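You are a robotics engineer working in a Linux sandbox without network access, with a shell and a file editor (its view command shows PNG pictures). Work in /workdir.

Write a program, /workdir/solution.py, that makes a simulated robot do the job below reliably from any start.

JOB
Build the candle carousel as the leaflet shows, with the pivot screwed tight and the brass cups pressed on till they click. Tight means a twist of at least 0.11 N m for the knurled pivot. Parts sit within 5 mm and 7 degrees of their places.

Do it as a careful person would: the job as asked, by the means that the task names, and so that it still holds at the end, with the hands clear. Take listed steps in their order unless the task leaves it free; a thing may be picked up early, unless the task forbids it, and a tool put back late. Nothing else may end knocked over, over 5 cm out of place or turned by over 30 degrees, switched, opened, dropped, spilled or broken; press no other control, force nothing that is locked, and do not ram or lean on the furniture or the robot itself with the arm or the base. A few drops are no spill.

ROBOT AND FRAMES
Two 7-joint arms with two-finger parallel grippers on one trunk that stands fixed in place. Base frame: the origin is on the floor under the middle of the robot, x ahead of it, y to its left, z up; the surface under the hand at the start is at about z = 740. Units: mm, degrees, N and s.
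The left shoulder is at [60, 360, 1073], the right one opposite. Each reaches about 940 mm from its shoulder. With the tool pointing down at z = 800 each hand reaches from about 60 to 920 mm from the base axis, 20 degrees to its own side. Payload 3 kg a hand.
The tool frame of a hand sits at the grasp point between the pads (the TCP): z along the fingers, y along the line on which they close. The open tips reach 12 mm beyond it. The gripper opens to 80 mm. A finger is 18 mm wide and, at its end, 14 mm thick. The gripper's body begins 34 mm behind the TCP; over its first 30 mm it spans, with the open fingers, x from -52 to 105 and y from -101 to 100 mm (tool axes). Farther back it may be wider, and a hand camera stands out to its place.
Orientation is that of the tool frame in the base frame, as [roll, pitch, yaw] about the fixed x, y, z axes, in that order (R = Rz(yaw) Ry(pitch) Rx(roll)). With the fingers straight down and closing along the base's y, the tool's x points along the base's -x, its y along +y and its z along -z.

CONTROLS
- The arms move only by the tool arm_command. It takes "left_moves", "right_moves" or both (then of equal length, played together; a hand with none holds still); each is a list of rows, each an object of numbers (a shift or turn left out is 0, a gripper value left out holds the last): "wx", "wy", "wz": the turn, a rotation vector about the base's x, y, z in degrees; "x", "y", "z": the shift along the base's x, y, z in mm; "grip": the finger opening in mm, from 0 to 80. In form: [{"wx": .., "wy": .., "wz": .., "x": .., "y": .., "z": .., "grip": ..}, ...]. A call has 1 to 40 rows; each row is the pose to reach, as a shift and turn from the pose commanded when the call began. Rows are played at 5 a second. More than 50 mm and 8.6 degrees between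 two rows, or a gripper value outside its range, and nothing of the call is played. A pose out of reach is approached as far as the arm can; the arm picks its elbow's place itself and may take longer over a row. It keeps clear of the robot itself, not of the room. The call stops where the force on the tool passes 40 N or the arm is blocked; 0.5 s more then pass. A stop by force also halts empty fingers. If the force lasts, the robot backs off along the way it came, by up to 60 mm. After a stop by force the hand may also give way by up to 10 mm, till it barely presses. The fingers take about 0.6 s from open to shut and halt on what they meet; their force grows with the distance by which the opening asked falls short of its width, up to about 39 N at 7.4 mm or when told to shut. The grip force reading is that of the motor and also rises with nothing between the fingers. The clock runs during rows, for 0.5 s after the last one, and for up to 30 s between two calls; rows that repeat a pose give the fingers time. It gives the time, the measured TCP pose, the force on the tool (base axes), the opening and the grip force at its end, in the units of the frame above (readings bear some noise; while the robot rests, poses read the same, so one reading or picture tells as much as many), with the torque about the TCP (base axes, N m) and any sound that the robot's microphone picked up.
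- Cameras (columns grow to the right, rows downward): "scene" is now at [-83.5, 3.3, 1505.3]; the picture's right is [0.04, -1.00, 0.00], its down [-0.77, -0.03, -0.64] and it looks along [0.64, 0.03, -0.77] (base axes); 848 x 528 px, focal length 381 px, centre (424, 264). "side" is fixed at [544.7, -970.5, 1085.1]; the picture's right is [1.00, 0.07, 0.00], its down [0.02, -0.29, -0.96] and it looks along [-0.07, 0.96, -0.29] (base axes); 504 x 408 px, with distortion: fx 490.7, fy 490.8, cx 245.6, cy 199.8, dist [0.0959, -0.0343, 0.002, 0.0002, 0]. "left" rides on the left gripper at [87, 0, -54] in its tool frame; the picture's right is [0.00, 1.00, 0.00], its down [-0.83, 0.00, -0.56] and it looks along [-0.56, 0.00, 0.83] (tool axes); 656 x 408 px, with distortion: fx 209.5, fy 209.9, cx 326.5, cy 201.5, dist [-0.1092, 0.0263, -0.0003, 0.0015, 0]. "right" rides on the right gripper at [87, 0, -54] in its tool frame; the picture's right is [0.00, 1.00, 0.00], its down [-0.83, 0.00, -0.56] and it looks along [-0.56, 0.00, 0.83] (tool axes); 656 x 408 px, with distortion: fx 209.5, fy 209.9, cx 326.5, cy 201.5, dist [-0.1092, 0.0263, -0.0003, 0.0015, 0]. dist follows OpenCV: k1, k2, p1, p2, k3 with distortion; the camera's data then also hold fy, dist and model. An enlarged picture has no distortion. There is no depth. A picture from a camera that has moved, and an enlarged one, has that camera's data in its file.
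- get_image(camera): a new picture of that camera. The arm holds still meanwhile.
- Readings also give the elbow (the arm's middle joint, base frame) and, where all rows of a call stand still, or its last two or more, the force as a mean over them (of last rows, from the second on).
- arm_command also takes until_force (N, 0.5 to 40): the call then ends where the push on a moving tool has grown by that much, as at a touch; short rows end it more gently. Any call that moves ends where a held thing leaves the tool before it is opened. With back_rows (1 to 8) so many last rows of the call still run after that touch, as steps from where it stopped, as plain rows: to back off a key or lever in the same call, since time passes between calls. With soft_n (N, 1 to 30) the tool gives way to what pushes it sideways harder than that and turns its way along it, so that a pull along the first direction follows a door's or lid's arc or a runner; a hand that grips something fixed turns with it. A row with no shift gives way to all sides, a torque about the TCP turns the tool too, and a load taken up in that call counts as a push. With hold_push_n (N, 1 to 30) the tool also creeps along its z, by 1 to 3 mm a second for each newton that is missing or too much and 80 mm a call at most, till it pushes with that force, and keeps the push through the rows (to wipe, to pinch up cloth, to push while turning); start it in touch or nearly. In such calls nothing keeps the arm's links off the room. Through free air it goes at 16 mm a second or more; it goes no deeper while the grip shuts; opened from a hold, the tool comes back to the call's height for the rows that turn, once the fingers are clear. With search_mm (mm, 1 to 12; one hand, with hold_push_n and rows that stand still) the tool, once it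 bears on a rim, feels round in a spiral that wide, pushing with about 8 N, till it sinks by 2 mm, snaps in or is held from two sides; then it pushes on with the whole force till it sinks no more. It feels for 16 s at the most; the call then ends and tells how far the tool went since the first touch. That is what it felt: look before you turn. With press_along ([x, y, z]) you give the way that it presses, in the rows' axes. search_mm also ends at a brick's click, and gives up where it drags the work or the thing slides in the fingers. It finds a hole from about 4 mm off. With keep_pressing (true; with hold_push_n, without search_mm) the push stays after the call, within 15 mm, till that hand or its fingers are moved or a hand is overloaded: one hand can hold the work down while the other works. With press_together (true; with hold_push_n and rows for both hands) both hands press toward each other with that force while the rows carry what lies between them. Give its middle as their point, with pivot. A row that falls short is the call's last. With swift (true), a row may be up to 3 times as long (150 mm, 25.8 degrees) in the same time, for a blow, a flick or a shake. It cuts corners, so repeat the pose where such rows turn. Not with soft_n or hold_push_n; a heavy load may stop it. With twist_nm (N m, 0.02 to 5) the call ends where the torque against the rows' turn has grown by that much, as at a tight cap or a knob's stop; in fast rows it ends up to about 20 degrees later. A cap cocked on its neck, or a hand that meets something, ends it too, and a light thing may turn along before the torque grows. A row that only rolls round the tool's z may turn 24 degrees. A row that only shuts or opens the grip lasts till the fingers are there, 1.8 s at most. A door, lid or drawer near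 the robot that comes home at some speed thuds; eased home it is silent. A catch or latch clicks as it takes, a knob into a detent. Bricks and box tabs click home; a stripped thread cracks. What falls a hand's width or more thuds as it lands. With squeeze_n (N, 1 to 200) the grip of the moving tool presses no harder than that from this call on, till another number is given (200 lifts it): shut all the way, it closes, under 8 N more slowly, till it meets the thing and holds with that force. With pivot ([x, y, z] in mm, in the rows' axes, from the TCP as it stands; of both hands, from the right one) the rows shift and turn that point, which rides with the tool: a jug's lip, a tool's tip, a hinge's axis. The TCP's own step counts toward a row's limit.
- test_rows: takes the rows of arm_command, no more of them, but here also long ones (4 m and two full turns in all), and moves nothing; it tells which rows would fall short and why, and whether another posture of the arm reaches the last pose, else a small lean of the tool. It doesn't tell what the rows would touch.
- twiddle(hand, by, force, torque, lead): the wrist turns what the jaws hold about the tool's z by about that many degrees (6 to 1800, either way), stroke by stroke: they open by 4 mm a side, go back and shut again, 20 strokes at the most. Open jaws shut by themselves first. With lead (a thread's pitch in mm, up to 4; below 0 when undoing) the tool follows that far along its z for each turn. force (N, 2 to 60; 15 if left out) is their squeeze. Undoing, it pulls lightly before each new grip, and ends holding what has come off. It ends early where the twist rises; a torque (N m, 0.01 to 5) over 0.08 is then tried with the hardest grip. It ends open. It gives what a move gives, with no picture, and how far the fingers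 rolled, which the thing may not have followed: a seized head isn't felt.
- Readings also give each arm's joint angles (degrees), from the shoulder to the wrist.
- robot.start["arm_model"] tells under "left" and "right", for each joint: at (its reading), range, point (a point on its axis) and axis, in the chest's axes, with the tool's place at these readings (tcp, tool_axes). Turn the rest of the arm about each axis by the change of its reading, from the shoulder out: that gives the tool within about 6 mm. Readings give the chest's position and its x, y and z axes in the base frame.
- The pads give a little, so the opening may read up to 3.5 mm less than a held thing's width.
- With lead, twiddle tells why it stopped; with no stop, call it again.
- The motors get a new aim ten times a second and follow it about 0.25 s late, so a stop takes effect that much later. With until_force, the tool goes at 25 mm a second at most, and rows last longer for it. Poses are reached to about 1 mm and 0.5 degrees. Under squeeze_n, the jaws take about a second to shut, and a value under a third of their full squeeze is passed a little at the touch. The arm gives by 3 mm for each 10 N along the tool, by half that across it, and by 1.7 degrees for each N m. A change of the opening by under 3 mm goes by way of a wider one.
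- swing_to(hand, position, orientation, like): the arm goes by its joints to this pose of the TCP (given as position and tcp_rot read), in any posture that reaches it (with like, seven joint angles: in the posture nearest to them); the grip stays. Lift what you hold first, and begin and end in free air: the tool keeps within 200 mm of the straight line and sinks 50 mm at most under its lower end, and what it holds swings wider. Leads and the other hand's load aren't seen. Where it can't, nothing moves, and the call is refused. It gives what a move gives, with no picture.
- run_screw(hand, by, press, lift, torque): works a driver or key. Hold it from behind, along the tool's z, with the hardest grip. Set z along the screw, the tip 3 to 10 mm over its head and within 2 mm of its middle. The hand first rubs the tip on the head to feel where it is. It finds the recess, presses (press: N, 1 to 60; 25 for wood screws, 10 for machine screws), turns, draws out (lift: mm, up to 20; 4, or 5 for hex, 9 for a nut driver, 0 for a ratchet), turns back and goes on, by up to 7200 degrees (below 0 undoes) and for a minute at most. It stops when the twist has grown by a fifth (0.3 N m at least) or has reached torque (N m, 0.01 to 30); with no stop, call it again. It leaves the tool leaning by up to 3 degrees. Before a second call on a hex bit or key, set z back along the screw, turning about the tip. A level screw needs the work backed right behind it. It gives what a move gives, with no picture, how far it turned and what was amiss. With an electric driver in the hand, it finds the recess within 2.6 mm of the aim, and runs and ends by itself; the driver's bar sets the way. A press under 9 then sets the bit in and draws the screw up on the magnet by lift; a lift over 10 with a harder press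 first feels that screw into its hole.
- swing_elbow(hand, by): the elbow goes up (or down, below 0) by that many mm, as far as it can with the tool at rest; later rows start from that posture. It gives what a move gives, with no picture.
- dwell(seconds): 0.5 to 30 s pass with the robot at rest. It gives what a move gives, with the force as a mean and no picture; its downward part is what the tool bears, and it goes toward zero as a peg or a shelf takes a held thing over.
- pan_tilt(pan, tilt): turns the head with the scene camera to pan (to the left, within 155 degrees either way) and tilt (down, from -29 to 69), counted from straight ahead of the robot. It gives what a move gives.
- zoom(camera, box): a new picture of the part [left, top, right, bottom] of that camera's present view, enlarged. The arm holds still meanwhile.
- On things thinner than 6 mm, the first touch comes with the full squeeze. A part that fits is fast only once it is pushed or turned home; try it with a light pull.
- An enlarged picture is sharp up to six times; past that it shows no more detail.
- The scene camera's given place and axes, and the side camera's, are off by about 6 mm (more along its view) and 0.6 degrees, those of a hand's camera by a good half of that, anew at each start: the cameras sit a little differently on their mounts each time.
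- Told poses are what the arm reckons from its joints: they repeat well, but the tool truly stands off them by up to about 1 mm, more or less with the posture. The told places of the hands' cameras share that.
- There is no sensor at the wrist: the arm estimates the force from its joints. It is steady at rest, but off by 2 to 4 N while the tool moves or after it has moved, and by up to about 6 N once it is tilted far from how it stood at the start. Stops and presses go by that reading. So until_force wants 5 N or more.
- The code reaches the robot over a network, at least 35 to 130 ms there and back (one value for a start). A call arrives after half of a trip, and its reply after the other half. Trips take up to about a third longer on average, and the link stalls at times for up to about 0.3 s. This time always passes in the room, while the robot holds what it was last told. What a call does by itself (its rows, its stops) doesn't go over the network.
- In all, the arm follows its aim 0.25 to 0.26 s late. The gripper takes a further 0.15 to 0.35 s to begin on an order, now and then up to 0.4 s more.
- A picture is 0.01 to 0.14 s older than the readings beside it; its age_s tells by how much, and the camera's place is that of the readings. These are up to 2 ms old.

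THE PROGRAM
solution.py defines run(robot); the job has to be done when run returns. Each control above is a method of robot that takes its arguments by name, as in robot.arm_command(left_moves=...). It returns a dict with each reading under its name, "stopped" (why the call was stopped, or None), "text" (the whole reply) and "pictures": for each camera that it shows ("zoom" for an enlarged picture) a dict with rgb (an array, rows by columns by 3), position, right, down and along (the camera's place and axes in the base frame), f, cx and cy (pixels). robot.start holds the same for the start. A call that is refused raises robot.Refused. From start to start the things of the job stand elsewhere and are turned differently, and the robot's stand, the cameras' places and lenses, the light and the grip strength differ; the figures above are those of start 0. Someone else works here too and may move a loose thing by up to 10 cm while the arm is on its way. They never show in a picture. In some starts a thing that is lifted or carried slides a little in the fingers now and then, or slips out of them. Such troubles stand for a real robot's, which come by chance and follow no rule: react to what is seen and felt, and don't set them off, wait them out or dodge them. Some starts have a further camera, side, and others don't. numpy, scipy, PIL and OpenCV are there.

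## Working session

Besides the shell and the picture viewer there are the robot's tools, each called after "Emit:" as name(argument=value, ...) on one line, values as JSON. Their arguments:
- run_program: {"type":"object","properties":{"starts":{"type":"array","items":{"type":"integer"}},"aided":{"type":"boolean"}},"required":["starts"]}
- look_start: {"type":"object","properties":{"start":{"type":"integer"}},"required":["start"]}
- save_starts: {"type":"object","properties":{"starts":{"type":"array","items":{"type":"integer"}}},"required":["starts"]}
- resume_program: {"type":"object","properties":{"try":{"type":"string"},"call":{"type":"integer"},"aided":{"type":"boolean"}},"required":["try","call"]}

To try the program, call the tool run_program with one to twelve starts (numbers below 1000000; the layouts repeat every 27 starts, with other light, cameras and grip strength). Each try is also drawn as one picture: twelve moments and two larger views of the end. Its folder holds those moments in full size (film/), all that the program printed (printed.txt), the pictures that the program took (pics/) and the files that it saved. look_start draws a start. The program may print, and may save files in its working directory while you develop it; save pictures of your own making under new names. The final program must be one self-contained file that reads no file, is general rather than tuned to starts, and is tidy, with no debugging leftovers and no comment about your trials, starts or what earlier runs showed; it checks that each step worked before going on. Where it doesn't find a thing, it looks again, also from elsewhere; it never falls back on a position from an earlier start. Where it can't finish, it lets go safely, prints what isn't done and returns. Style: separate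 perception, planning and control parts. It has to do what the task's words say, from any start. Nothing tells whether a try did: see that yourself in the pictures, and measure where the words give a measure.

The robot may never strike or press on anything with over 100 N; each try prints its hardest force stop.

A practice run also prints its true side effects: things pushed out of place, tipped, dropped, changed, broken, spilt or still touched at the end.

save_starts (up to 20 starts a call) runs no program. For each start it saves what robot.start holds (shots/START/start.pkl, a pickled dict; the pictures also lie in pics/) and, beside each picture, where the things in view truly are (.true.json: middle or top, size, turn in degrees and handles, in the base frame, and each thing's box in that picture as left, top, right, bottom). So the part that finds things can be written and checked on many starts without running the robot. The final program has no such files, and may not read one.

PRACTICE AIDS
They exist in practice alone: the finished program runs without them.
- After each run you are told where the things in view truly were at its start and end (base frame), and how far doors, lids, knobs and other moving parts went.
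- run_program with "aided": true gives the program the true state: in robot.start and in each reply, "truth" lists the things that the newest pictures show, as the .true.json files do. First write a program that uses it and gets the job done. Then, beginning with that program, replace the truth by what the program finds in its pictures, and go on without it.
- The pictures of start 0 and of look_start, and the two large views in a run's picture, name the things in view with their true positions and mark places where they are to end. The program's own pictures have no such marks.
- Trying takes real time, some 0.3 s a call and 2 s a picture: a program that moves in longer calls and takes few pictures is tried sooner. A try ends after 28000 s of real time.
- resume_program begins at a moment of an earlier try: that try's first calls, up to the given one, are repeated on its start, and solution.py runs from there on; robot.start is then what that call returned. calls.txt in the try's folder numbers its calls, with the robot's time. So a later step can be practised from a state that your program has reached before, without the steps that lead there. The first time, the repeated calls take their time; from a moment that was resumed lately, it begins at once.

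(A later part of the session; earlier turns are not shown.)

```bash
cd /workdir/dev; ls; wc -l src/*.py; cat src/a_geom.py src/b_kit.py
```

```text
__pycache__
build.py
cal.pkl
dbg.py
dv.py
e1.py
ed.py
ex.py
go.sh
hd.py
jt.py
ld.py
lg.sh
m.py
off.py
pl.py
rect.py
sh.py
snap
sol.py
src
src_v0
sv.py
t1.py
t10.py
t11.py
t12.py
t13.py
t14.py
t15.py
t2.py
t3.py
t4.py
t5.py
t6.py
t7.py
t8.py
t9.py
tl.sh
why.py
xlib.py
   234 src/a_geom.py
   195 src/b_kit.py
   293 src/c_vision.py
   312 src/d_scene.py
    85 src/e_kin.py
   323 src/f_plan.py
   145 src/g_ctrl.py
   198 src/h_eyes.py
   433 src/i_job.py
  2218 total
"""Builds the candle carousel with two arms.

Parts of this file: geometry, the kit's shapes, perception, planning, control and the job.
Lengths are in mm and angles in degrees; a pose is a 4 x 4 matrix in the base frame.
"""
import contextlib
import copy
import functools
import itertools
from dataclasses import dataclass

import cv2
import numpy as np
from scipy.spatial import ConvexHull
from scipy.spatial.transform import Rotation

# ======================================================================================
# Geometry
# ======================================================================================

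X, Y, Z = np.eye(3)
norm = np.linalg.norm


def unit(v):
    return np.asarray(v, float) / max(norm(v), 1e-12)


def frame(rotation=np.eye(3), origin=(0, 0, 0)):
    pose = np.eye(4)
    pose[:3, :3] = rotation
    pose[:3, 3] = origin
    return pose


def shift(offset):
    return frame(origin=offset)


def turn(vector, about=(0, 0, 0)):
    """The turn by a rotation vector about a point."""
    rotation = cv2.Rodrigues(np.radians(np.asarray(vector, float)))[0]
    return frame(rotation, np.asarray(about) - rotation @ np.asarray(about))


def turn_of(pose):
    """The rotation vector of a pose."""
    r = pose[:3, :3]
    axis = np.array([r[2, 1] - r[1, 2], r[0, 2] - r[2, 0], r[1, 0] - r[0, 1]]) / 2
    cosine = (np.trace(r) - 1) / 2
    if cosine < -0.99:
        return Rotation.from_matrix(r).as_rotvec(degrees=True)
    return unit(axis) * np.degrees(np.arctan2(norm(axis), cosine))


def inverse(pose):
    return frame(pose[:3, :3].T, -pose[:3, :3].T @ pose[:3, 3])


def moved(pose, points):
    return np.asarray(points, float) @ pose[:3, :3].T + pose[:3, 3]


def angle_between(a, b):
    return float(np.degrees(np.arccos(np.clip(unit(a) @ unit(b), -1, 1))))


def swing(a, b):
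    """The shortest rotation vector that takes direction a to direction b."""
    axis = np.cross(unit(a), unit(b))
    if norm(axis) < 1e-9:
        axis = np.cross(a, X if abs(unit(a)[0]) < 0.9 else Y)
    return unit(axis) * angle_between(a, b)


def heading(v):
    return float(np.degrees(np.arctan2(v[1], v[0])))


def wrap(angle, period=360):
    return (angle + period / 2) % period - period / 2


def gap(a, b):
    """The distance and the angle between two poses."""
    return norm(a[:3, 3] - b[:3, 3]), norm(turn_of(b @ inverse(a)))


def blend(a, b, share):
    rotation = turn(share * turn_of(b @ inverse(a)))[:3, :3] @ a[:3, :3]
    return frame(rotation, a[:3, 3] + share * (b[:3, 3] - a[:3, 3]))


def steps(a, b, mm, degrees):
    """Evenly spaced poses after a, up to and with b."""
    distance, angle = gap(a, b)
    count = int(max(1, np.ceil(distance / mm), np.ceil(angle / degrees)))
    return [blend(a, b, (i + 1) / count) for i in range(count)]


def ring(radius, z, count=32, centre=(0, 0), first=0.0):
    a = np.radians(first + np.arange(count) * 360 / count)
    return np.c_[centre[0] + radius * np.cos(a), centre[1] + radius * np.sin(a), np.full(count, z)]


class Solid:
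    """A convex piece of one material."""

    def __init__(self, points, stuff=None):
        hull = ConvexHull(np.asarray(points, float))
        self.points, self.triangles, self.stuff = hull.points, hull.points[hull.simplices], stuff
        self.planes, face = np.unique(hull.equations.round(5) + 0.0, axis=0, return_inverse=True)
        face = face.ravel()
        self.edges = np.array([(corners[k - 1], corners[k - 2], face[i], face[others[k]])
                               for i, (corners, others) in enumerate(zip(hull.simplices, hull.neighbors))
                               for k in range(3) if face[i] < face[others[k]]])
        self.centre = self.points.mean(0)
        self.radius = norm(self.points - self.centre, axis=1).max()

    def muted(self):
        """The same piece, which hides things but whose edges aren't looked for."""
        twin = copy.copy(self)
        twin.stuff = None
        return twin

    def outline(self, eye):
        """Both ends of each edge that bounds the piece as seen from eye."""
        facing = self.planes[:, :3] @ eye + self.planes[:, 3] > 0
        edges = self.edges[facing[self.edges[:, 2]] != facing[self.edges[:, 3]]]
        return self.points[edges[:, 0]], self.points[edges[:, 1]]

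    def entry(self, eye, rays):
        """For each ray from eye, the multiple of it at which it enters the piece (inf: never)."""
        result = np.full(len(rays), np.inf)
        offset = self.centre - eye
        near = offset @ offset - (rays @ offset) ** 2 / (rays * rays).sum(1) < self.radius ** 2
        if near.any():
            slope = rays[near] @ self.planes[:, :3].T + 1e-12
            at = -(self.planes[:, :3] @ eye + self.planes[:, 3]) / slope
            enter = np.where(slope < 0, at, 0).max(1)
            leave = np.where(slope > 0, at, np.inf).min(1)
            result[near] = np.where(enter < leave, enter, np.inf)
        return result

    def distance(self, points):
        """A lower bound of each point's distance from the piece, below zero inside it."""
        return (points @ self.planes[:, :3].T + self.planes[:, 3]).max(1)

    def cloud(self, spacing):
        """Points spread over the surface."""
        count = int(min(4 * self.radius / spacing, 60)) + 1
        shares = np.array([(i, j, count - i - j) for i in range(count + 1) for j in range(count + 1 - i)]) / count
        points = np.vstack([self.points, *(shares @ self.triangles)])
        return points[np.unique(np.round(points / spacing) @ [1e6, 1e3, 1], return_index=True)[1]]


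def box(xs, ys, zs, stuff=None):
    return Solid(list(itertools.product(xs, ys, zs)), stuff)


def lathe(profile, stuff=None, centre=(0, 0), sides=32):
    """A turned piece from (radius, z) pairs."""
    grow = 1 + (np.pi / sides) ** 2 / 3
    return Solid(np.vstack([ring(r * grow, z, sides, centre) for r, z in profile]), stuff)


@dataclass(eq=False)
class Mark:
    """A closed line on a flat face: the rim of a hole in `stuff`, or of a patch of it."""
    points: np.ndarray
    normal: np.ndarray
    stuff: str
    hole: bool = True
    sunk: float = 0.0   # for the floor of a round hollow: how deep it lies

    def outline(self, eye):
        """Both ends of each piece of the line that the hollow's wall doesn't hide from eye."""
        rays, spokes = eye - self.points, self.points - self.points.mean(0)
        mouth = spokes + self.sunk * (rays / (rays @ self.normal)[:, None] - self.normal)
        seen = norm(mouth, axis=1) < norm(spokes, axis=1) + 0.5
        return self.points[seen], np.roll(self.points, 1, 0)[seen]


class Shape:
    """A rigid thing made of convex pieces."""

    def __init__(self, name, solids, marks=()):
        self.name, self.solids, self.marks = name, solids, marks
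        self.points = np.vstack([s.points for s in solids])
        self.centre = (self.points.min(0) + self.points.max(0)) / 2
        self.radius = norm(self.points - self.centre, axis=1).max()
        self.half = self.points.max(0) - self.centre

    def cloud(self):
        return np.vstack([solid.cloud(6) for solid in self.solids])

    def off_axis(self):
        """The shape with only those edges that move as it turns about its z."""
        return Shape(self.name, [solid if norm(solid.centre[:2]) > 1 else solid.muted() for solid in self.solids],
                     [mark for mark in self.marks if norm(mark.points.mean(0)[:2]) > 1])


@dataclass(eq=False)
class Body:
    """A shape at a pose."""
    shape: Shape
    pose: np.ndarray

    @property
    def centre(self):
        return moved(self.pose, self.shape.centre)

    @property
    def points(self):
        return moved(self.pose, self.shape.points)

    def entry(self, eye, rays):
        back = inverse(self.pose)
        eye, rays = moved(back, eye), rays @ back[:3, :3].T
        offset = self.shape.centre - eye
        if not (offset @ offset - (rays @ offset) ** 2 / (rays * rays).sum(1) < self.shape.radius ** 2).any():
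            return np.full(len(rays), np.inf)
        return np.min([solid.entry(eye, rays) for solid in self.shape.solids], axis=0)

    def clearance(self, points, margins, enough):
        """The least distance from the points, less their margins; never more than `enough`."""
        points = moved(inverse(self.pose), points)
        beyond = abs(points - self.shape.centre) - self.shape.half
        near = np.maximum(np.maximum(beyond[:, 0], beyond[:, 1]), beyond[:, 2]) - margins < enough
        if not near.any():
            return enough
        points, margins = points[near], margins[near]
        return min(enough, *((solid.distance(points) - margins).min() for solid in self.shape.solids))
# ======================================================================================
# Shapes of the kit, its tray and the robot. A part's z points up when it is built in,
# and its origin is the point that comes to rest on its seat.
# ======================================================================================

TABLE_LEVEL, BASE_HEIGHT, TRAY_HEIGHT = 740.0, 18.0, 9.0
PEGS = ring(83, 0, 4, first=45)
FIGURE_HOLES = ring(35, 9, 3)
VANE_HOLES = ring(19, 16, 6, first=30)
RACK_HOLES = np.array([(-165 + 52 * i, 305.3, 3.6) for i in range(6)], float)
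STANDS = np.array([(75, -190 - 70 * i, -2) for i in range(3)], float)
DOWN = frame(np.diag([-1.0, 1, -1]))
PAD_MIDDLE = 3.25
ROUND = 15


def pinch(point, yaw=0, pitch=0, depth=PAD_MIDDLE):
    """The tool's pose that has `point` between the pads; a positive pitch lifts the camera's side."""
    return shift(point) @ turn(yaw * Z) @ turn(pitch * Y) @ DOWN @ shift(-depth * Z)


@dataclass(eq=False)
class Grasp:
    """One way to hold a part."""
    hold: np.ndarray    # the tool's pose in the part's frame
    width: float        # between the pads
    dislike: float = 0.0
    firm: bool = True   # else it serves only to lay the part down elsewhere


@dataclass(eq=False)
class Kind(Shape):
    """A part of the kit."""
    name: str
    solids: list
    marks: list
    colour: str     # the material by which it is spotted
    rests: list     # (roll, pitch) in which it may lie, and how likely that is
    lies: list      # how it may be laid down: (roll, pitch, from how high it is let go, the roll at which it settles)
    repeat: int     # it is the same again after this turn about its z
    grasps: list
    depth: float    # how far it sinks into its seat or onto it

    def __post_init__(self):
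        super().__init__(self.name, self.solids, self.marks)


def vane_blade():
    outline = [(34.2, 6), (86.1, 21.95), (95, 16.95), (98, 0)]
    plate = [(x, side * y, z) for x, y in outline for side in (1, -1) for z in (-0.85, 0.85)]
    return Solid(moved(shift(VANE_AXIS) @ turn(28 * X), plate), "pink")


def hub_marks(z, normal):
    squares = [ring(8.1 / np.sqrt(2), z, 4, hole[:2], heading(hole) + 45) for hole in VANE_HOLES]
    return [Mark(points, normal, "walnut") for points in squares + [ring(5.1, z, 24)]]


def top_grasps(height, width, yaws=(0,)):
    """Grasps across the axis. A pitched pad's corner reaches lower, so it holds a little higher up."""
    return [Grasp(pinch((height + min(abs(pitch), 30) / 18) * Z, yaw, pitch), width, abs(pitch) / 50)
            for yaw in yaws for pitch in PITCHES]


def righting_grasps(height, width, yaws=(0,), pitches=range(75, 320, 15)):
    """Grasps across the axis of a part that lies on its side or upside down."""
    return [Grasp(pinch(height * Z, yaw, pitch, 7), width, 2) for yaw in yaws for pitch in pitches]


def pivot_grasps():
    return [Grasp(pinch(48.5 * Z), 6)] + [
        Grasp(pinch(height * Z, 0, pitch, depth), 6, 0.3 + abs(pitch) / 50 + depth / 20)
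        for height in (50, 40, 32) for pitch in (*PITCHES[1:], 72, 78, 84, 98, 120) for depth in (3, 8)]


def cactus_grasps():
    """The hand has to lean away from the turntable's column, with its camera on the far side.

    Where the camera would look along the figure, it can't tell well enough how that lies in the hand.
    """
    pitches = -33, -39, -46, -53, -60, -20, 0, 30, 42, 50, 58, 70, 78, 94, 120, -94, -108, -122
    return [Grasp(pinch(30 * Z, 0, pitch, depth), 16.5, abs(pitch + 38) / 80 + depth / 20, firm=pitch < 40)
            for pitch in pitches for depth in (3, 7)] + [Grasp(pinch(33 * Z, 0, 50, 9.5), 16.5, 3, firm=False)]


def vane_grasps():
    """Grasps on either pair of the arm's faces and, where those are out of reach, on the blade or the peg."""
    on_arm = [Grasp(turn(roll * X, VANE_AXIS) @ pinch((x, 0, z), yaw, pitch), 7.8,
                    abs(pitch) / 50 + (22 - x) / 30 + (z - 8) ** 2 / 12 + abs(roll) / 30)
              for roll in (0, 90, -90, 180) for x, z in ((22, 8), (22, 9.75), (22, 11.5), (13, 9.75))
              for yaw in (0, 180) for pitch in PITCHES]
    on_peg = [Grasp(turn(roll * X, -12 * Z) @ pinch(-12 * Z, yaw, 0, depth), 5.6, 5 + depth / 10, firm=False)
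              for roll in range(90, 271, 15) for yaw in (90, -90) for depth in (5, 11)]
    from_afar = [Grasp(pinch((31, 0, 13), 0, pitch), 7.8, 3) for pitch in (36, 44, 52, 60)]
    on_blade = [Grasp(turn(28 * X, VANE_AXIS) @ pinch((x, 0, 4.25), 0, pitch, 8), 0.615 * x - 5, 6, firm=False)
                for x in (46, 56) for pitch in (0, 12, 24, 36, 48)]
    return on_arm + from_afar + on_blade + on_peg


BASE = Shape("base", [lathe([(108.5, -BASE_HEIGHT), (109.9, -16.5), (109.9, -3), (106.9, 0)], "walnut", sides=96),
                      lathe([(3, 0), (3, 10.5), (1.9, 11.6)], "steel", sides=16)]
             + [lathe([(2.9, 0), (2.9, 4.2), (1.6, 5.5)], "brass", peg[:2], 16) for peg in PEGS])
TRAY = Shape("tray", [box((-195, 125), (-430, 430), (-BASE_HEIGHT - TRAY_HEIGHT, -BASE_HEIGHT), "pine")])
TABLE = Shape("table", [box((-240, 570), (-650, 650), (-90, -BASE_HEIGHT - TRAY_HEIGHT))])
WALL = Shape("wall", [box((-900, 900), (650, 900), (-500, 1200))])
RACK = Shape("rack", [box((-180, 110), (293.5, 341), (-BASE_HEIGHT, 3.6), "white")],
             [Mark(ring(5, hole[2], 4, hole[:2], 45), Z, "white") for hole in RACK_HOLES])
STAND = Shape("stand", [lathe([(13, -16), (13, -0.7), (12.3, 0)], "white")], [Mark(ring(3.55, 0, 16), Z, "white")])
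LEAFLET = Shape("leaflet", [Solid([(x + back, y, z) for x, z in ((0, 0), (140, 262))
                                   for y in (-210, 210) for back in (0, 3)], "white"),
                            Solid([(x, y, z) for x, z in ((4, 0), (144, 262), (200, 0)) for y in (-150, 150)])])

UPRIGHT = 0, 0, 0.5, 0
PITCHES = 0, 12, -12, 24, -24, 36, -33, 48, 60
VANE_AXIS = 4.25 * Z
PIN_GRASPS = top_grasps(140, 8, range(0, 120, 20))

CUP = Kind(
    "cup", [lathe([(12, 0), (12, 7.2)], "brass", sides=24), lathe([(20.95, 7.1), (23.2, 17.2), (22.5, 18)], "brass")],
    [Mark(ring(21.2, 17.8, 40), Z, "brass"), Mark(ring(23.2, 17.1, 40), Z, "brass", hole=False),
     Mark(ring(19.65, 11, 40), Z, "brass", hole=False, sunk=7),
     Mark(ring(20.6, 7, 40), -Z, "brass", hole=False), Mark(ring(11.7, 0, 24), -Z, "brass", hole=False)],
    colour="brass", rests=[(0, 0, 1), (17, 0, 0.95), (35, 0, 0.9), (180, 0, 0.7), (78, 0, 0.6)],
    lies=[UPRIGHT, (70, 0, 2, 0), (90, 0, 2, 0)], repeat=ROUND,
    grasps=top_grasps(16, 46.4) + righting_grasps(10, 45), depth=5.5)
PIVOT = Kind(
    "pivot", [lathe([(12, 0), (12.9, 2), (12.9, 14), (12, 16)], "brass", sides=24),
              lathe([(3, 16), (3, 71), (0.5, 78)], "steel", sides=16)], [],
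    colour="brass", rests=[(0, 0, 1), (90, 0, 0.8), (101, 0, 0.8), (62, 0, 0.7), (20, 0, 0.7)],
    lies=[UPRIGHT, (95, 0, 1, 95)], repeat=ROUND, grasps=pivot_grasps(), depth=7.6)
TEALIGHT = Kind(
    "tealight", [lathe([(18, 0), (18.9, 1), (18.9, 15.7)], "tin")],
    [Mark(ring(18.7, 15.8, 32), Z, "pink", hole=False), Mark(ring(17.6, 0, 32), -Z, "pink", hole=False)],
    colour="pink", rests=[(0, 0, 1), (14, 0, 0.95), (28, 0, 0.9), (90, 0, 0.7)],
    lies=[UPRIGHT, (30, 0, 1, 0), (90, 0, 0.5, 90)], repeat=ROUND,
    grasps=top_grasps(18, 37.8) + righting_grasps(6, 37.8), depth=7)
TURNTABLE = Kind(
    "turntable", [lathe([(49.3, 0), (50, 0.7), (50, 8.2), (49.3, 9)], "pine", sides=64),
                  lathe([(7.9, 9), (7.9, 124)], "pine", sides=24),
                  lathe([(7.9, 123.6), (10.9, 127.5), (10.9, 128)], "pine", sides=24),
                  lathe([(3.95, 128), (3.95, 146.8), (2.7, 148)], "pine", sides=16)],
    [Mark(ring(3.4, 8.1, 16, hole[:2]), Z, "pine") for hole in FIGURE_HOLES],
    colour="pine", rests=[(0, 0, 1), (108, 0, 0.8)], lies=[UPRIGHT], repeat=120,
    grasps=PIN_GRASPS + righting_grasps(90, 15.8, range(0, 120, 15), (55, 70, 85)), depth=62)
CACTUS = Kind(
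    "cactus", [lathe([(2, -8), (3, -7), (3, 0)], "pine", sides=16),
               lathe([(7.35, 0), (9.45, 12.2)], "clay", sides=24),
               lathe([(6.9, 12), (8.25, 18), (8.25, 36.7), (6.3, 42), (1, 43.5)], "green", sides=20)], [],
    colour="green", rests=[(0, 0, 1), (92, 0, 0.95), (15, 0, 0.8), (72, 0, 0.8), (108, 0, 0.8), (50, 0, 0.75)],
    lies=[(94, 0, 1, 94), (78, 0, 1, 94)], repeat=ROUND, grasps=cactus_grasps(), depth=8)
HUB = Kind(
    "hub", [lathe([(27.2, 0), (28, 0.8), (28, 15.2), (27.2, 16)], "walnut", sides=48)],
    hub_marks(16, Z) + hub_marks(0, -Z),
    colour="walnut", rests=[(0, 0, 1), (14, 0, 0.95), (30, 0, 0.9), (90, 0, 0.7)], lies=[UPRIGHT],
    repeat=60, grasps=top_grasps(12.5, 56, range(0, 60, 15)), depth=20)
VANE = Kind(
    "vane", [box((-2.8, 2.8), (-2.8, 2.8), (-14, 0), "pink"),
             box((-4.8, 36.8), (-3.9, 3.9), (0, 8.5), "pink"), vane_blade()], [],
    colour="pink", rests=[(-31, 9, 1), (0, 4, 0.95), (-55, 0, 0.95), (-88, -9, 0.95), (150, 2, 0.9), (95, -9, 0.9)],
    lies=[(-10, 9, 0.5, -31), (0, 9, 0.5, -31), (-58, 9, 10, -31), (-64, 9, 4, -31), (-70, 9, 1, -31), (-72, -6, 3, -31),
          (50, 0, 5, 0), (65, -5, 3, 0)],
    repeat=360, grasps=vane_grasps(), depth=14)
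DISC = Shape("disc", TURNTABLE.solids[:1])
KNOB_GRASPS = [Grasp(pinch(14 * Z, 0, pitch), 26, abs(pitch - 36) / 10) for pitch in (36, 35, 38)]
KINDS = TURNTABLE, HUB, CUP, PIVOT, CACTUS, TEALIGHT, VANE


def finger(side, opening):
    """One finger's pad, tip, slant and root, in the tool frame."""
    def piece(stuff, *levels):
        return Solid([(sign * half, side * (opening / 2 + y), z)
                      for z, half, *ys in levels for y in ys for sign in (1, -1)], stuff)
    tip = (-5.5, 8.7), (8.6, 8.7), (10.7, 7.5), (12, 5)
    return [piece("rubber", *[(*level, 0.05, 9.2) for level in tip]),
            piece("grey", *[(*level, 9.2, 14.4) for level in tip]),
            piece("grey", (-5.5, 8.7, 7.65, 15.65), (-22.5, 10.35, 17.55, 25.3)),
            piece("grey", (-22.5, 10.35, 17.55, 25.3), (-42, 10.35, 17.55, 25.3)),
            piece(None, (-19.5, 10.5, 14.5, 20.5), (-31, 10.5, 8, 20.5), (-42, 10.5, 8, 20.5))]


HAND_BODY = [
    Solid([(sx * x, sy * y, z) for z, x, y in ((-35, 17, 96), (-42, 21, 102), (-75, 27, 103), (-122, 32, 103))
           for sx in (1, -1) for sy in (1, -1)]),
    box((-52, -27), (-17, 17), (-82, -47)),
    Solid([(x, y, z + dz) for x, z in ((20, -97), (94, -65)) for y in (-6, 6) for dz in (-8, 8)]),
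    Solid(moved(shift((94.3, 0, -64.8)) @ turn(-34 * Y), list(itertools.product((-13, 13), repeat=3)))),
    Solid(moved(turn(-55 * Z), list(itertools.product((30, 92), (-22, 22), (-142, -107))))),
    lathe([(45, -107), (45, -260)], sides=12)]
PILLAR = Shape("pillar", [lathe([(110, -340), (110, 110)], sides=12)])
LIMB = Shape("limb", [lathe([(40, -65), (72, -25), (72, 125), (40, 165)], sides=10)])


@functools.lru_cache(maxsize=64)
def hand_shape(opening):
    return Shape("hand", finger(1, opening) + finger(-1, opening) + HAND_BODY)
```

```bash
cd /workdir/dev; cat src/f_plan.py
```

```text
# ======================================================================================
# Planning: grasps and routes
# ======================================================================================

HOVER = 55.0          # how far back along its fingers the hand looks before it closes in
PICK_GAP, PUT_GAP = 11.0, 7.0   # by how much the fingers open wider than the part


@functools.lru_cache(maxsize=64)
def hand_cloud(opening):
    """Points on the hand, and the distance that each has to keep."""
    solids = hand_shape(opening).solids
    spacings, margins = [4, 4, 5, 6, 6] * 2 + [12] * len(HAND_BODY), [0.5, 0.5, 2, 3, 3] * 2 + [5] * len(HAND_BODY)
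    clouds = [solid.cloud(spacing) for solid, spacing in zip(solids, spacings)]
    return np.vstack(clouds), np.repeat(margins, [len(cloud) for cloud in clouds])


def likenesses(body):
    """The poses in which a part is the same as it is now."""
    kind, pose = body.shape, body.pose
    if kind is HUB and pose[2, 2] < 0:
        pose = pose @ turn(180 * X, kind.centre)
    if kind.repeat == ROUND:
        axis = pose[:3, 2]
        pose = shift(pose[:3, 3]) @ turn(swing(Z, axis)) @ turn((abs(axis[2]) < 0.99) * heading(axis) * Z)
    return np.array([pose @ turn(yaw * Z) for yaw in range(0, 360, kind.repeat)])


def nearest_likeness(body, pose):
    """The pose in which a part is the same as it is now, and turned most like `pose`."""
    relative = inverse(body.pose) @ pose
    yaw = heading((relative[0, 0] + relative[1, 1], relative[1, 0] - relative[0, 1]))
    return body.pose @ turn((yaw if body.shape.repeat == ROUND else yaw - wrap(yaw, body.shape.repeat)) * Z)


def backed(pose, distance=HOVER):
    return pose @ shift(-distance * Z)


@dataclass(eq=False)
class Reach:
    """A pose of the tool at a part or at its goal."""
    body: Body
    pose: np.ndarray
    cost: float
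    opening: float = 0.0
    joints: np.ndarray = None


@dataclass(eq=False)
class Move:
    """How one arm takes a part to a goal."""
    arm: object
    pick: Reach
    put: Reach
    grasp: Grasp
    cost: float


class Choice:
    """Reaches to choose from. Their surroundings are checked only when the best one is asked for."""

    def __init__(self, reaches, crowding):
        self.reaches = sorted((reach for reach in reaches if reach.cost < np.inf), key=lambda reach: reach.cost)
        self.crowding = crowding
        self.bound = self.reaches[0].cost if self.reaches else np.inf

    def best(self):
        best = Reach(None, None, np.inf)
        for reach in self.reaches:
            if reach.cost > best.cost - 0.1:
                break
            cost = reach.cost + self.crowding(reach)
            if cost < best.cost:
                best = Reach(reach.body, reach.pose, cost, reach.opening)
        return best


class Planner:
    """Chooses arms, grasps and routes for what the scene holds."""
    EASY = 6.0     # the cost up to which no other way is looked for
    DETOUR = 1.0   # the cost of laying a part down on the way

    def __init__(self, arms, scene):
        self.arms, self.scene = arms, scene
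        self.shunned = []   # tool poses at which something went wrong
        self.onward = {}    # the costs of moves from free spots to seats
        self.daring = 0.0   # by how much the hand may come nearer to things than its margins allow

    def obstacles(self, arm, but=()):
        """What an arm has to keep clear of while the other one is parked."""
        other, = (other for other in self.arms if other is not arm)
        return self.scene.obstacles(but) + [Body(PILLAR, shift(other.kinematics.shoulder)), Body(hand_shape(80), other.rest)]

    def clearances(self, arm, poses, joints, opening, obstacles, enough, load=None):
        """How near the arm comes to each obstacle in these poses."""
        points, margins = hand_cloud(round(opening))
        if load:
            points = np.vstack([points, moved(load.pose, load.shape.cloud)])
            margins = np.pad(margins, (0, len(points) - len(margins)))
        forearm = arm.kinematics.forearm(joints)
        points = np.vstack([moved(pose, points) for pose in poses] + [forearm])
        margins = np.r_[np.tile(margins, len(poses)), np.full(len(forearm), Kinematics.GIRTH)]
        low, high = (points - margins[:, None]).min(0), (points + margins[:, None]).max(0)
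        for body in obstacles:
            if norm(np.clip(body.centre, low, high) - body.centre) < body.shape.radius + enough:
                yield body.clearance(points, margins, enough)

    def crowding(self, arm, poses, joints, opening, obstacles):
        """A cost for passing close by things, inf for touching one."""
        cost = 0.0
        for clearance in self.clearances(arm, poses, joints, opening, obstacles, 6.0):
            if clearance < -self.daring:
                return np.inf
            cost += (1 - clearance / 6) ** 2
        return cost

    def price(self, arm, reaches):
        """Adds the arm's strain to each reach's cost. The pose that the hand is lined up for is cheaper."""
        if not reaches:
            return
        poses = np.array([reach.pose for reach in reaches])
        joints, costs = arm.kinematics.inverse(poses)
        costs += abs(joints[:, 6] - arm.joints[6]) / 700 + (1 + poses[:, 2, 2]) ** 2 * (3 + 2 * poses[:, 2, 2])
        costs += ((poses[:, 1, 3] - arm.kinematics.shoulder[1]) / 600) ** 4

        def like(pose, mm):
            return (norm(poses[:, :3, 3] - pose[:3, 3], axis=1) < mm) & ((poses[:, :3, :3] * pose[:3, :3]).sum((1, 2)) > 2.9)
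        costs += 0.7 * ~like(backed(arm.aim, -HOVER), 30) + sum(1.5 * like(pose, 15) for pose in self.shunned)
        for reach, angles, cost in zip(reaches, joints, costs):
            reach.joints, reach.cost = angles, reach.cost + cost

    def choices(self, arm, groups, rise, but=()):
        """A choice for each group of reaches. The hand comes along its fingers and leaves upward, or the reverse."""
        obstacles = self.obstacles(arm, but)

        def crowding(reach):
            poses = [shift(z * Z) @ reach.pose for z in rise] + [backed(reach.pose, 20)]
            poses += [shift(z * Z) @ backed(reach.pose) for z in (0, 60, 120)]
            return self.crowding(arm, poses, reach.joints[None], reach.opening, obstacles)
        self.price(arm, [reach for group in groups for reach in group])
        return [Choice(group, crowding) for group in groups]

    def picks(self, arm, part, ways):
        """For each grasp, where the hand may take the part; each of the `ways` is a skew and a gap of the fingers.

        A vane's square arm rolls straight between the pads, and askew pads swing it round as they close.
        """
        kind, burden = part.shape, self.burden(part)
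        groups = [[] for _ in kind.grasps]
        for skew, room in ways:
            poses = turn(skew * Z, moved(part.pose, 17 * X)) @ likenesses(part)
            if skew and not (kind is VANE and self.swings_freely(part, poses[0])):
                continue
            for group, grasp in zip(groups, kind.grasps):
                opening = grasp.width + room
                for roll in (0, 12, -12, 23, -23, 32, -32, 40, -40) if kind is VANE and grasp.firm else [0] * (not skew):
                    cost = burden + (roll / 33) ** 4 + abs(roll) / 100 + (skew / 25) ** 2 + 1.5 * (room != PICK_GAP)
                    group += [Reach(part, pose, cost, opening) for pose in poses @ (turn(roll * X, VANE_AXIS) @ grasp.hold)
                              if pose[2, 2] < -0.3 and abs(pose[2, 1]) < 0.5]
        return self.choices(arm, groups, (0, 25))

    def puts(self, arm, goals, grasps, but=()):
        """For each grasp, where the hand may set the part down. `goals` gives each goal's cost."""
        poses, kind = {goal: likenesses(goal) for goal in goals}, next(iter(goals)).shape
        groups = [[Reach(goal, pose, cost, grasp.width + (PUT_GAP if isinstance(goal, Seat) else PICK_GAP))
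                   for goal, cost in goals.items() for pose in poses[goal] @ grasp.hold
                   if pose[2, 2] < 0 and (grasp.firm if isinstance(goal, Seat) else abs(pose[2, 1]) < 0.6)]
                  for grasp in grasps]
        return self.choices(arm, groups, (1.5, kind.depth + 12), but)

    def swings_freely(self, part, pose):
        """Whether a lying part meets nothing on its way to another pose."""
        path = np.vstack([moved(blend(part.pose, pose, share), part.shape.cloud) for share in (0.3, 0.65, 1)]) + 3 * Z
        return all(body.clearance(path, np.zeros(len(path)), 1) > 0 for body in self.scene.obstacles([part]))

    def burden(self, part):
        """A cost for other parts that lie on this one, and a bonus if it lies in the way on the carousel."""
        cloud = moved(part.pose, part.shape.cloud)
        path = np.vstack([cloud + z * Z for z in (5, 10, 15, 20, 30)])
        covering = [other.clearance(path, np.zeros(len(path)), 1) < 0.5 for other in self.scene.loose if other is not part]
        return 3 * sum(covering) - 2 * (norm((part.centre - self.scene.base.centre)[:2]) < BASE.radius)

    def cheapest(self, parts, goals, ways=((0, PICK_GAP),)):
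        """The best move of one of these parts to one of these goals, or None."""
        options = []
        for arm in self.arms:
            picks = zip(*(self.picks(arm, part, ways) for part in parts))
            usable = {grasp: choices for grasp, choices in zip(parts[0].shape.grasps, picks)
                      if any(pick.best.body if len(goals) > 6 else pick.reaches for pick in choices)}
            puts = self.puts(arm, goals, usable, parts if len(parts) == 1 else ())
            options += [(grasp.dislike + pick.bound + put.bound, arm, pick, put, grasp)
                        for grasp, put in zip(usable, puts) for pick in usable[grasp]]
        moves = []
        for bound, arm, pick, put, grasp in sorted(options, key=lambda option: option[0]):
            if bound >= min([np.inf] + [move.cost for move in moves]) - 0.15 * len(moves):
                break
            if pick.best.body and put.best.body:
                moves.append(Move(arm, pick.best, put.best, grasp, grasp.dislike + pick.best.cost + put.best.cost))
        return min(moves, key=lambda move: move.cost, default=None)

    def next_move(self, parts, due):
        """The best move to a seat, if their kind is due; else to a spot from where the part can be taken better."""
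        kind = parts[0].shape
        goals = dict.fromkeys(self.scene.free_seats(kind) if kind is due else (), 0)
        direct = goals and self.cheapest(parts, goals)
        if direct and direct.cost < self.EASY:
            return direct
        ways = [(0, 4.5)] + [(skew, PICK_GAP + 0.45 * abs(skew)) for skew in (0, 10, -10, 25, -25, 38, -38, 48, -48)]
        return self.cheapest(parts, {**goals, **self.relays(kind)}, ways)

    def clearing_move(self, parts):
        """A move that takes a neighbour of another kind away from parts that can't be got at, or None."""
        ranges = {other: min(norm(other.centre - part.centre) - other.shape.radius for part in parts)
                  for other in self.scene.loose if other.shape is not parts[0].shape}
        moves = (self.next_move([other], None) for other in sorted(ranges, key=ranges.get) if ranges[other] < 90)
        return next(filter(None, moves), None)

    def unloading(self, arm, on_seat):
        """Where an arm can put its load as it holds it: on a seat if that is wanted, else on a free spot; or None."""
        kind, holds = arm.load.shape, [Grasp(inverse(arm.load.pose), arm.load_width)]
        goals = dict.fromkeys(self.scene.free_seats(kind), 0) if on_seat else self.relays(kind)
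        put = self.puts(arm, goals, holds)[0].best
        if put.body:
            return put
        return self.unloading(arm, False) if on_seat else None

    def best_spin(self, parts):
        """The cost of the best move to a seat, and by how much to turn the turntable before it."""
        turntable = self.scene.seats_of(TURNTABLE)[0]
        offset, options = turntable.offset, []
        for angle in (0, 120, -120) if parts[0].shape is CACTUS else (0,):
            turntable.offset = offset @ turn(angle * Z)
            move = self.cheapest(parts, dict.fromkeys(self.scene.free_seats(parts[0].shape), 0))
            options.append((move.cost + abs(angle) / 120 if move else np.inf, angle))
        turntable.offset = offset
        return min(options, key=lambda option: option[0])

    def relays(self, kind):
        """Ways to lay a part down, each with a cost that takes in the move on to a free seat."""
        goals = {}

        def lying(spot, yaw, pitch, roll, height):
            body = Body(kind, shift(spot) @ turn(yaw * Z) @ turn(pitch * Y) @ turn(roll * X) @ shift(-kind.centre))
            return Body(kind, shift((height - self.scene.height(body)) * Z) @ body.pose)
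        for (cost, spot), (roll, pitch, drop, settled) in itertools.product(self.free_spots(kind), kind.lies):
            for yaw in range(0, 360, 45) if roll or pitch else (0,):
                key = kind.name, len(self.scene.free_seats(kind)), *spot.round(), settled, yaw * bool(settled)
                if key not in self.onward:
                    self.onward[key] = self.best_spin([lying(spot, yaw, kind.lies[0][1], settled, 0)])[0]
                dislike = self.DETOUR + cost + drop / 5 + abs(roll - settled) / 40
                goals[lying(spot, yaw, pitch, roll, drop)] = dislike + min(self.onward[key], 20)
        return goals

    def free_spots(self, kind):
        """Places on the tray, within both arms' reach, where a part can be laid down; each with a cost."""
        scene, spots = self.scene, []
        for x, y in itertools.product(range(-150, 91, 30), range(-360, 361, 30)):
            spot = moved(scene.origin, (x, y, -BASE_HEIGHT))
            room = min(body.clearance(spot + np.outer((5, 15), Z), np.zeros(2), 90) for body in scene.things())
            ranges = np.array([norm((spot - arm.kinematics.shoulder)[:2]) for arm in self.arms])
            if room > kind.half[:2].max() + 10:
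                spots.append(((1 - room / 90) + np.clip(abs(ranges - 500) - 200, 0, None).sum() / 40, spot))
        chosen = []
        for cost, spot in sorted(spots, key=lambda entry: entry[0]):
            if len(chosen) < 3 and all(norm(spot - other) > 80 for _, other in chosen):
                chosen.append((cost, spot))
        return chosen

    def turning(self, seat, grasps, angle):
        """An arm and a hold with which a seated part can be turned by an angle, or None."""
        options, obstacles = [], {arm: self.obstacles(arm) for arm in self.arms}
        arc = np.array([turn(share * angle * Z, seat.pose[:3, 3]) for share in np.linspace(0, 1, 6)])
        starts = [(pose @ grasp.hold, grasp.dislike) for pose in likenesses(seat) for grasp in grasps]
        for arm in self.arms:
            joints, strains = arm.kinematics.inverse(np.vstack([arc @ start for start, _ in starts]))
            options += [(dislike + strain.max(), arm, start, angles)
                        for (start, dislike), angles, strain in zip(starts, joints.reshape(-1, 6, 7), strains.reshape(-1, 6))
                        if strain.max() < np.inf and abs(np.diff(angles, axis=0)).max() < 90]
        best, least = None, np.inf
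        for cost, arm, start, angles in sorted(options, key=lambda option: option[0]):
            if cost > least - 0.5:
                break
            cost += self.crowding(arm, [*(arc @ start), backed(start)], angles, grasps[0].width + PUT_GAP, obstacles[arm])
            cost += sum(1.5 * (max(gap(start, pose)) < 20) for pose in self.shunned)
            if cost < least:
                best, least = (arm, start), cost
        return best

    def route(self, arm, goal, opening):
        """Rows that take the hand up, round the shoulder and down to a goal, as low as is safe; or None."""
        obstacles = self.obstacles(arm) + [Body(hand_shape(80), other.pose) for other in self.arms if other is not arm]
        best, most = None, -np.inf
        for level in np.arange(min(arm.aim[2, 3], goal[2, 3]), 1290, 30):
            across = sweep(arm, *(shift(max(0, level - pose[2, 3]) * Z) @ pose for pose in (arm.aim, goal)))
            joints, strains = arm.kinematics.inverse(across)
            room = min(self.clearances(arm, across, joints, max(opening, arm.opening), obstacles, 25, arm.load), default=25)
            room -= 20 * np.isinf(strains[1:]).any()
            if room > most + 1:
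                best, most = steps(arm.aim, across[0], 35, 8) + across + steps(across[-1], goal, 30, 8), room
            if room >= 25:
                break
        return best if most > -10 else None


def sweep(arm, start, goal):
    """Rows from start to goal round the shoulder, with the wrist turning the way that its range allows."""
    shoulder = arm.kinematics.shoulder
    leans, yaws = lean_and_yaw(np.array([start, goal]))
    first, last = (np.r_[lean, yaw, heading(pose[:3, 3] - shoulder), norm((pose[:3, 3] - shoulder)[:2]), pose[2, 3]]
                   for lean, yaw, pose in zip(leans, yaws, (start, goal)))
    wrists = arm.kinematics.inverse([start, goal])[0][:, 6]
    wanted = last[4] - first[4] - arm.kinematics.sense * (wrists[1] - arm.joints[6] - wrap(wrists[0] - arm.joints[6]))
    last[3] = first[3] + wanted + wrap(last[3] - first[3] - wanted)

    def pose(values):
        yaw, bearing, radius, z = values[3:]
        place = moved(turn(bearing * Z), (radius, 0, 0)) + (*shoulder[:2], z)
        return shift(place) @ turn(values[:3]) @ turn(yaw * Z) @ DOWN
    samples = [pose(values) for values in np.linspace(first, last, 13)]
    longest = np.max([gap(a, b) for a, b in zip(samples, samples[1:])], axis=0)
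    return [pose(values) for values in np.linspace(first, last, int(12 * (longest / (42, 8)).max()) + 2)]
```

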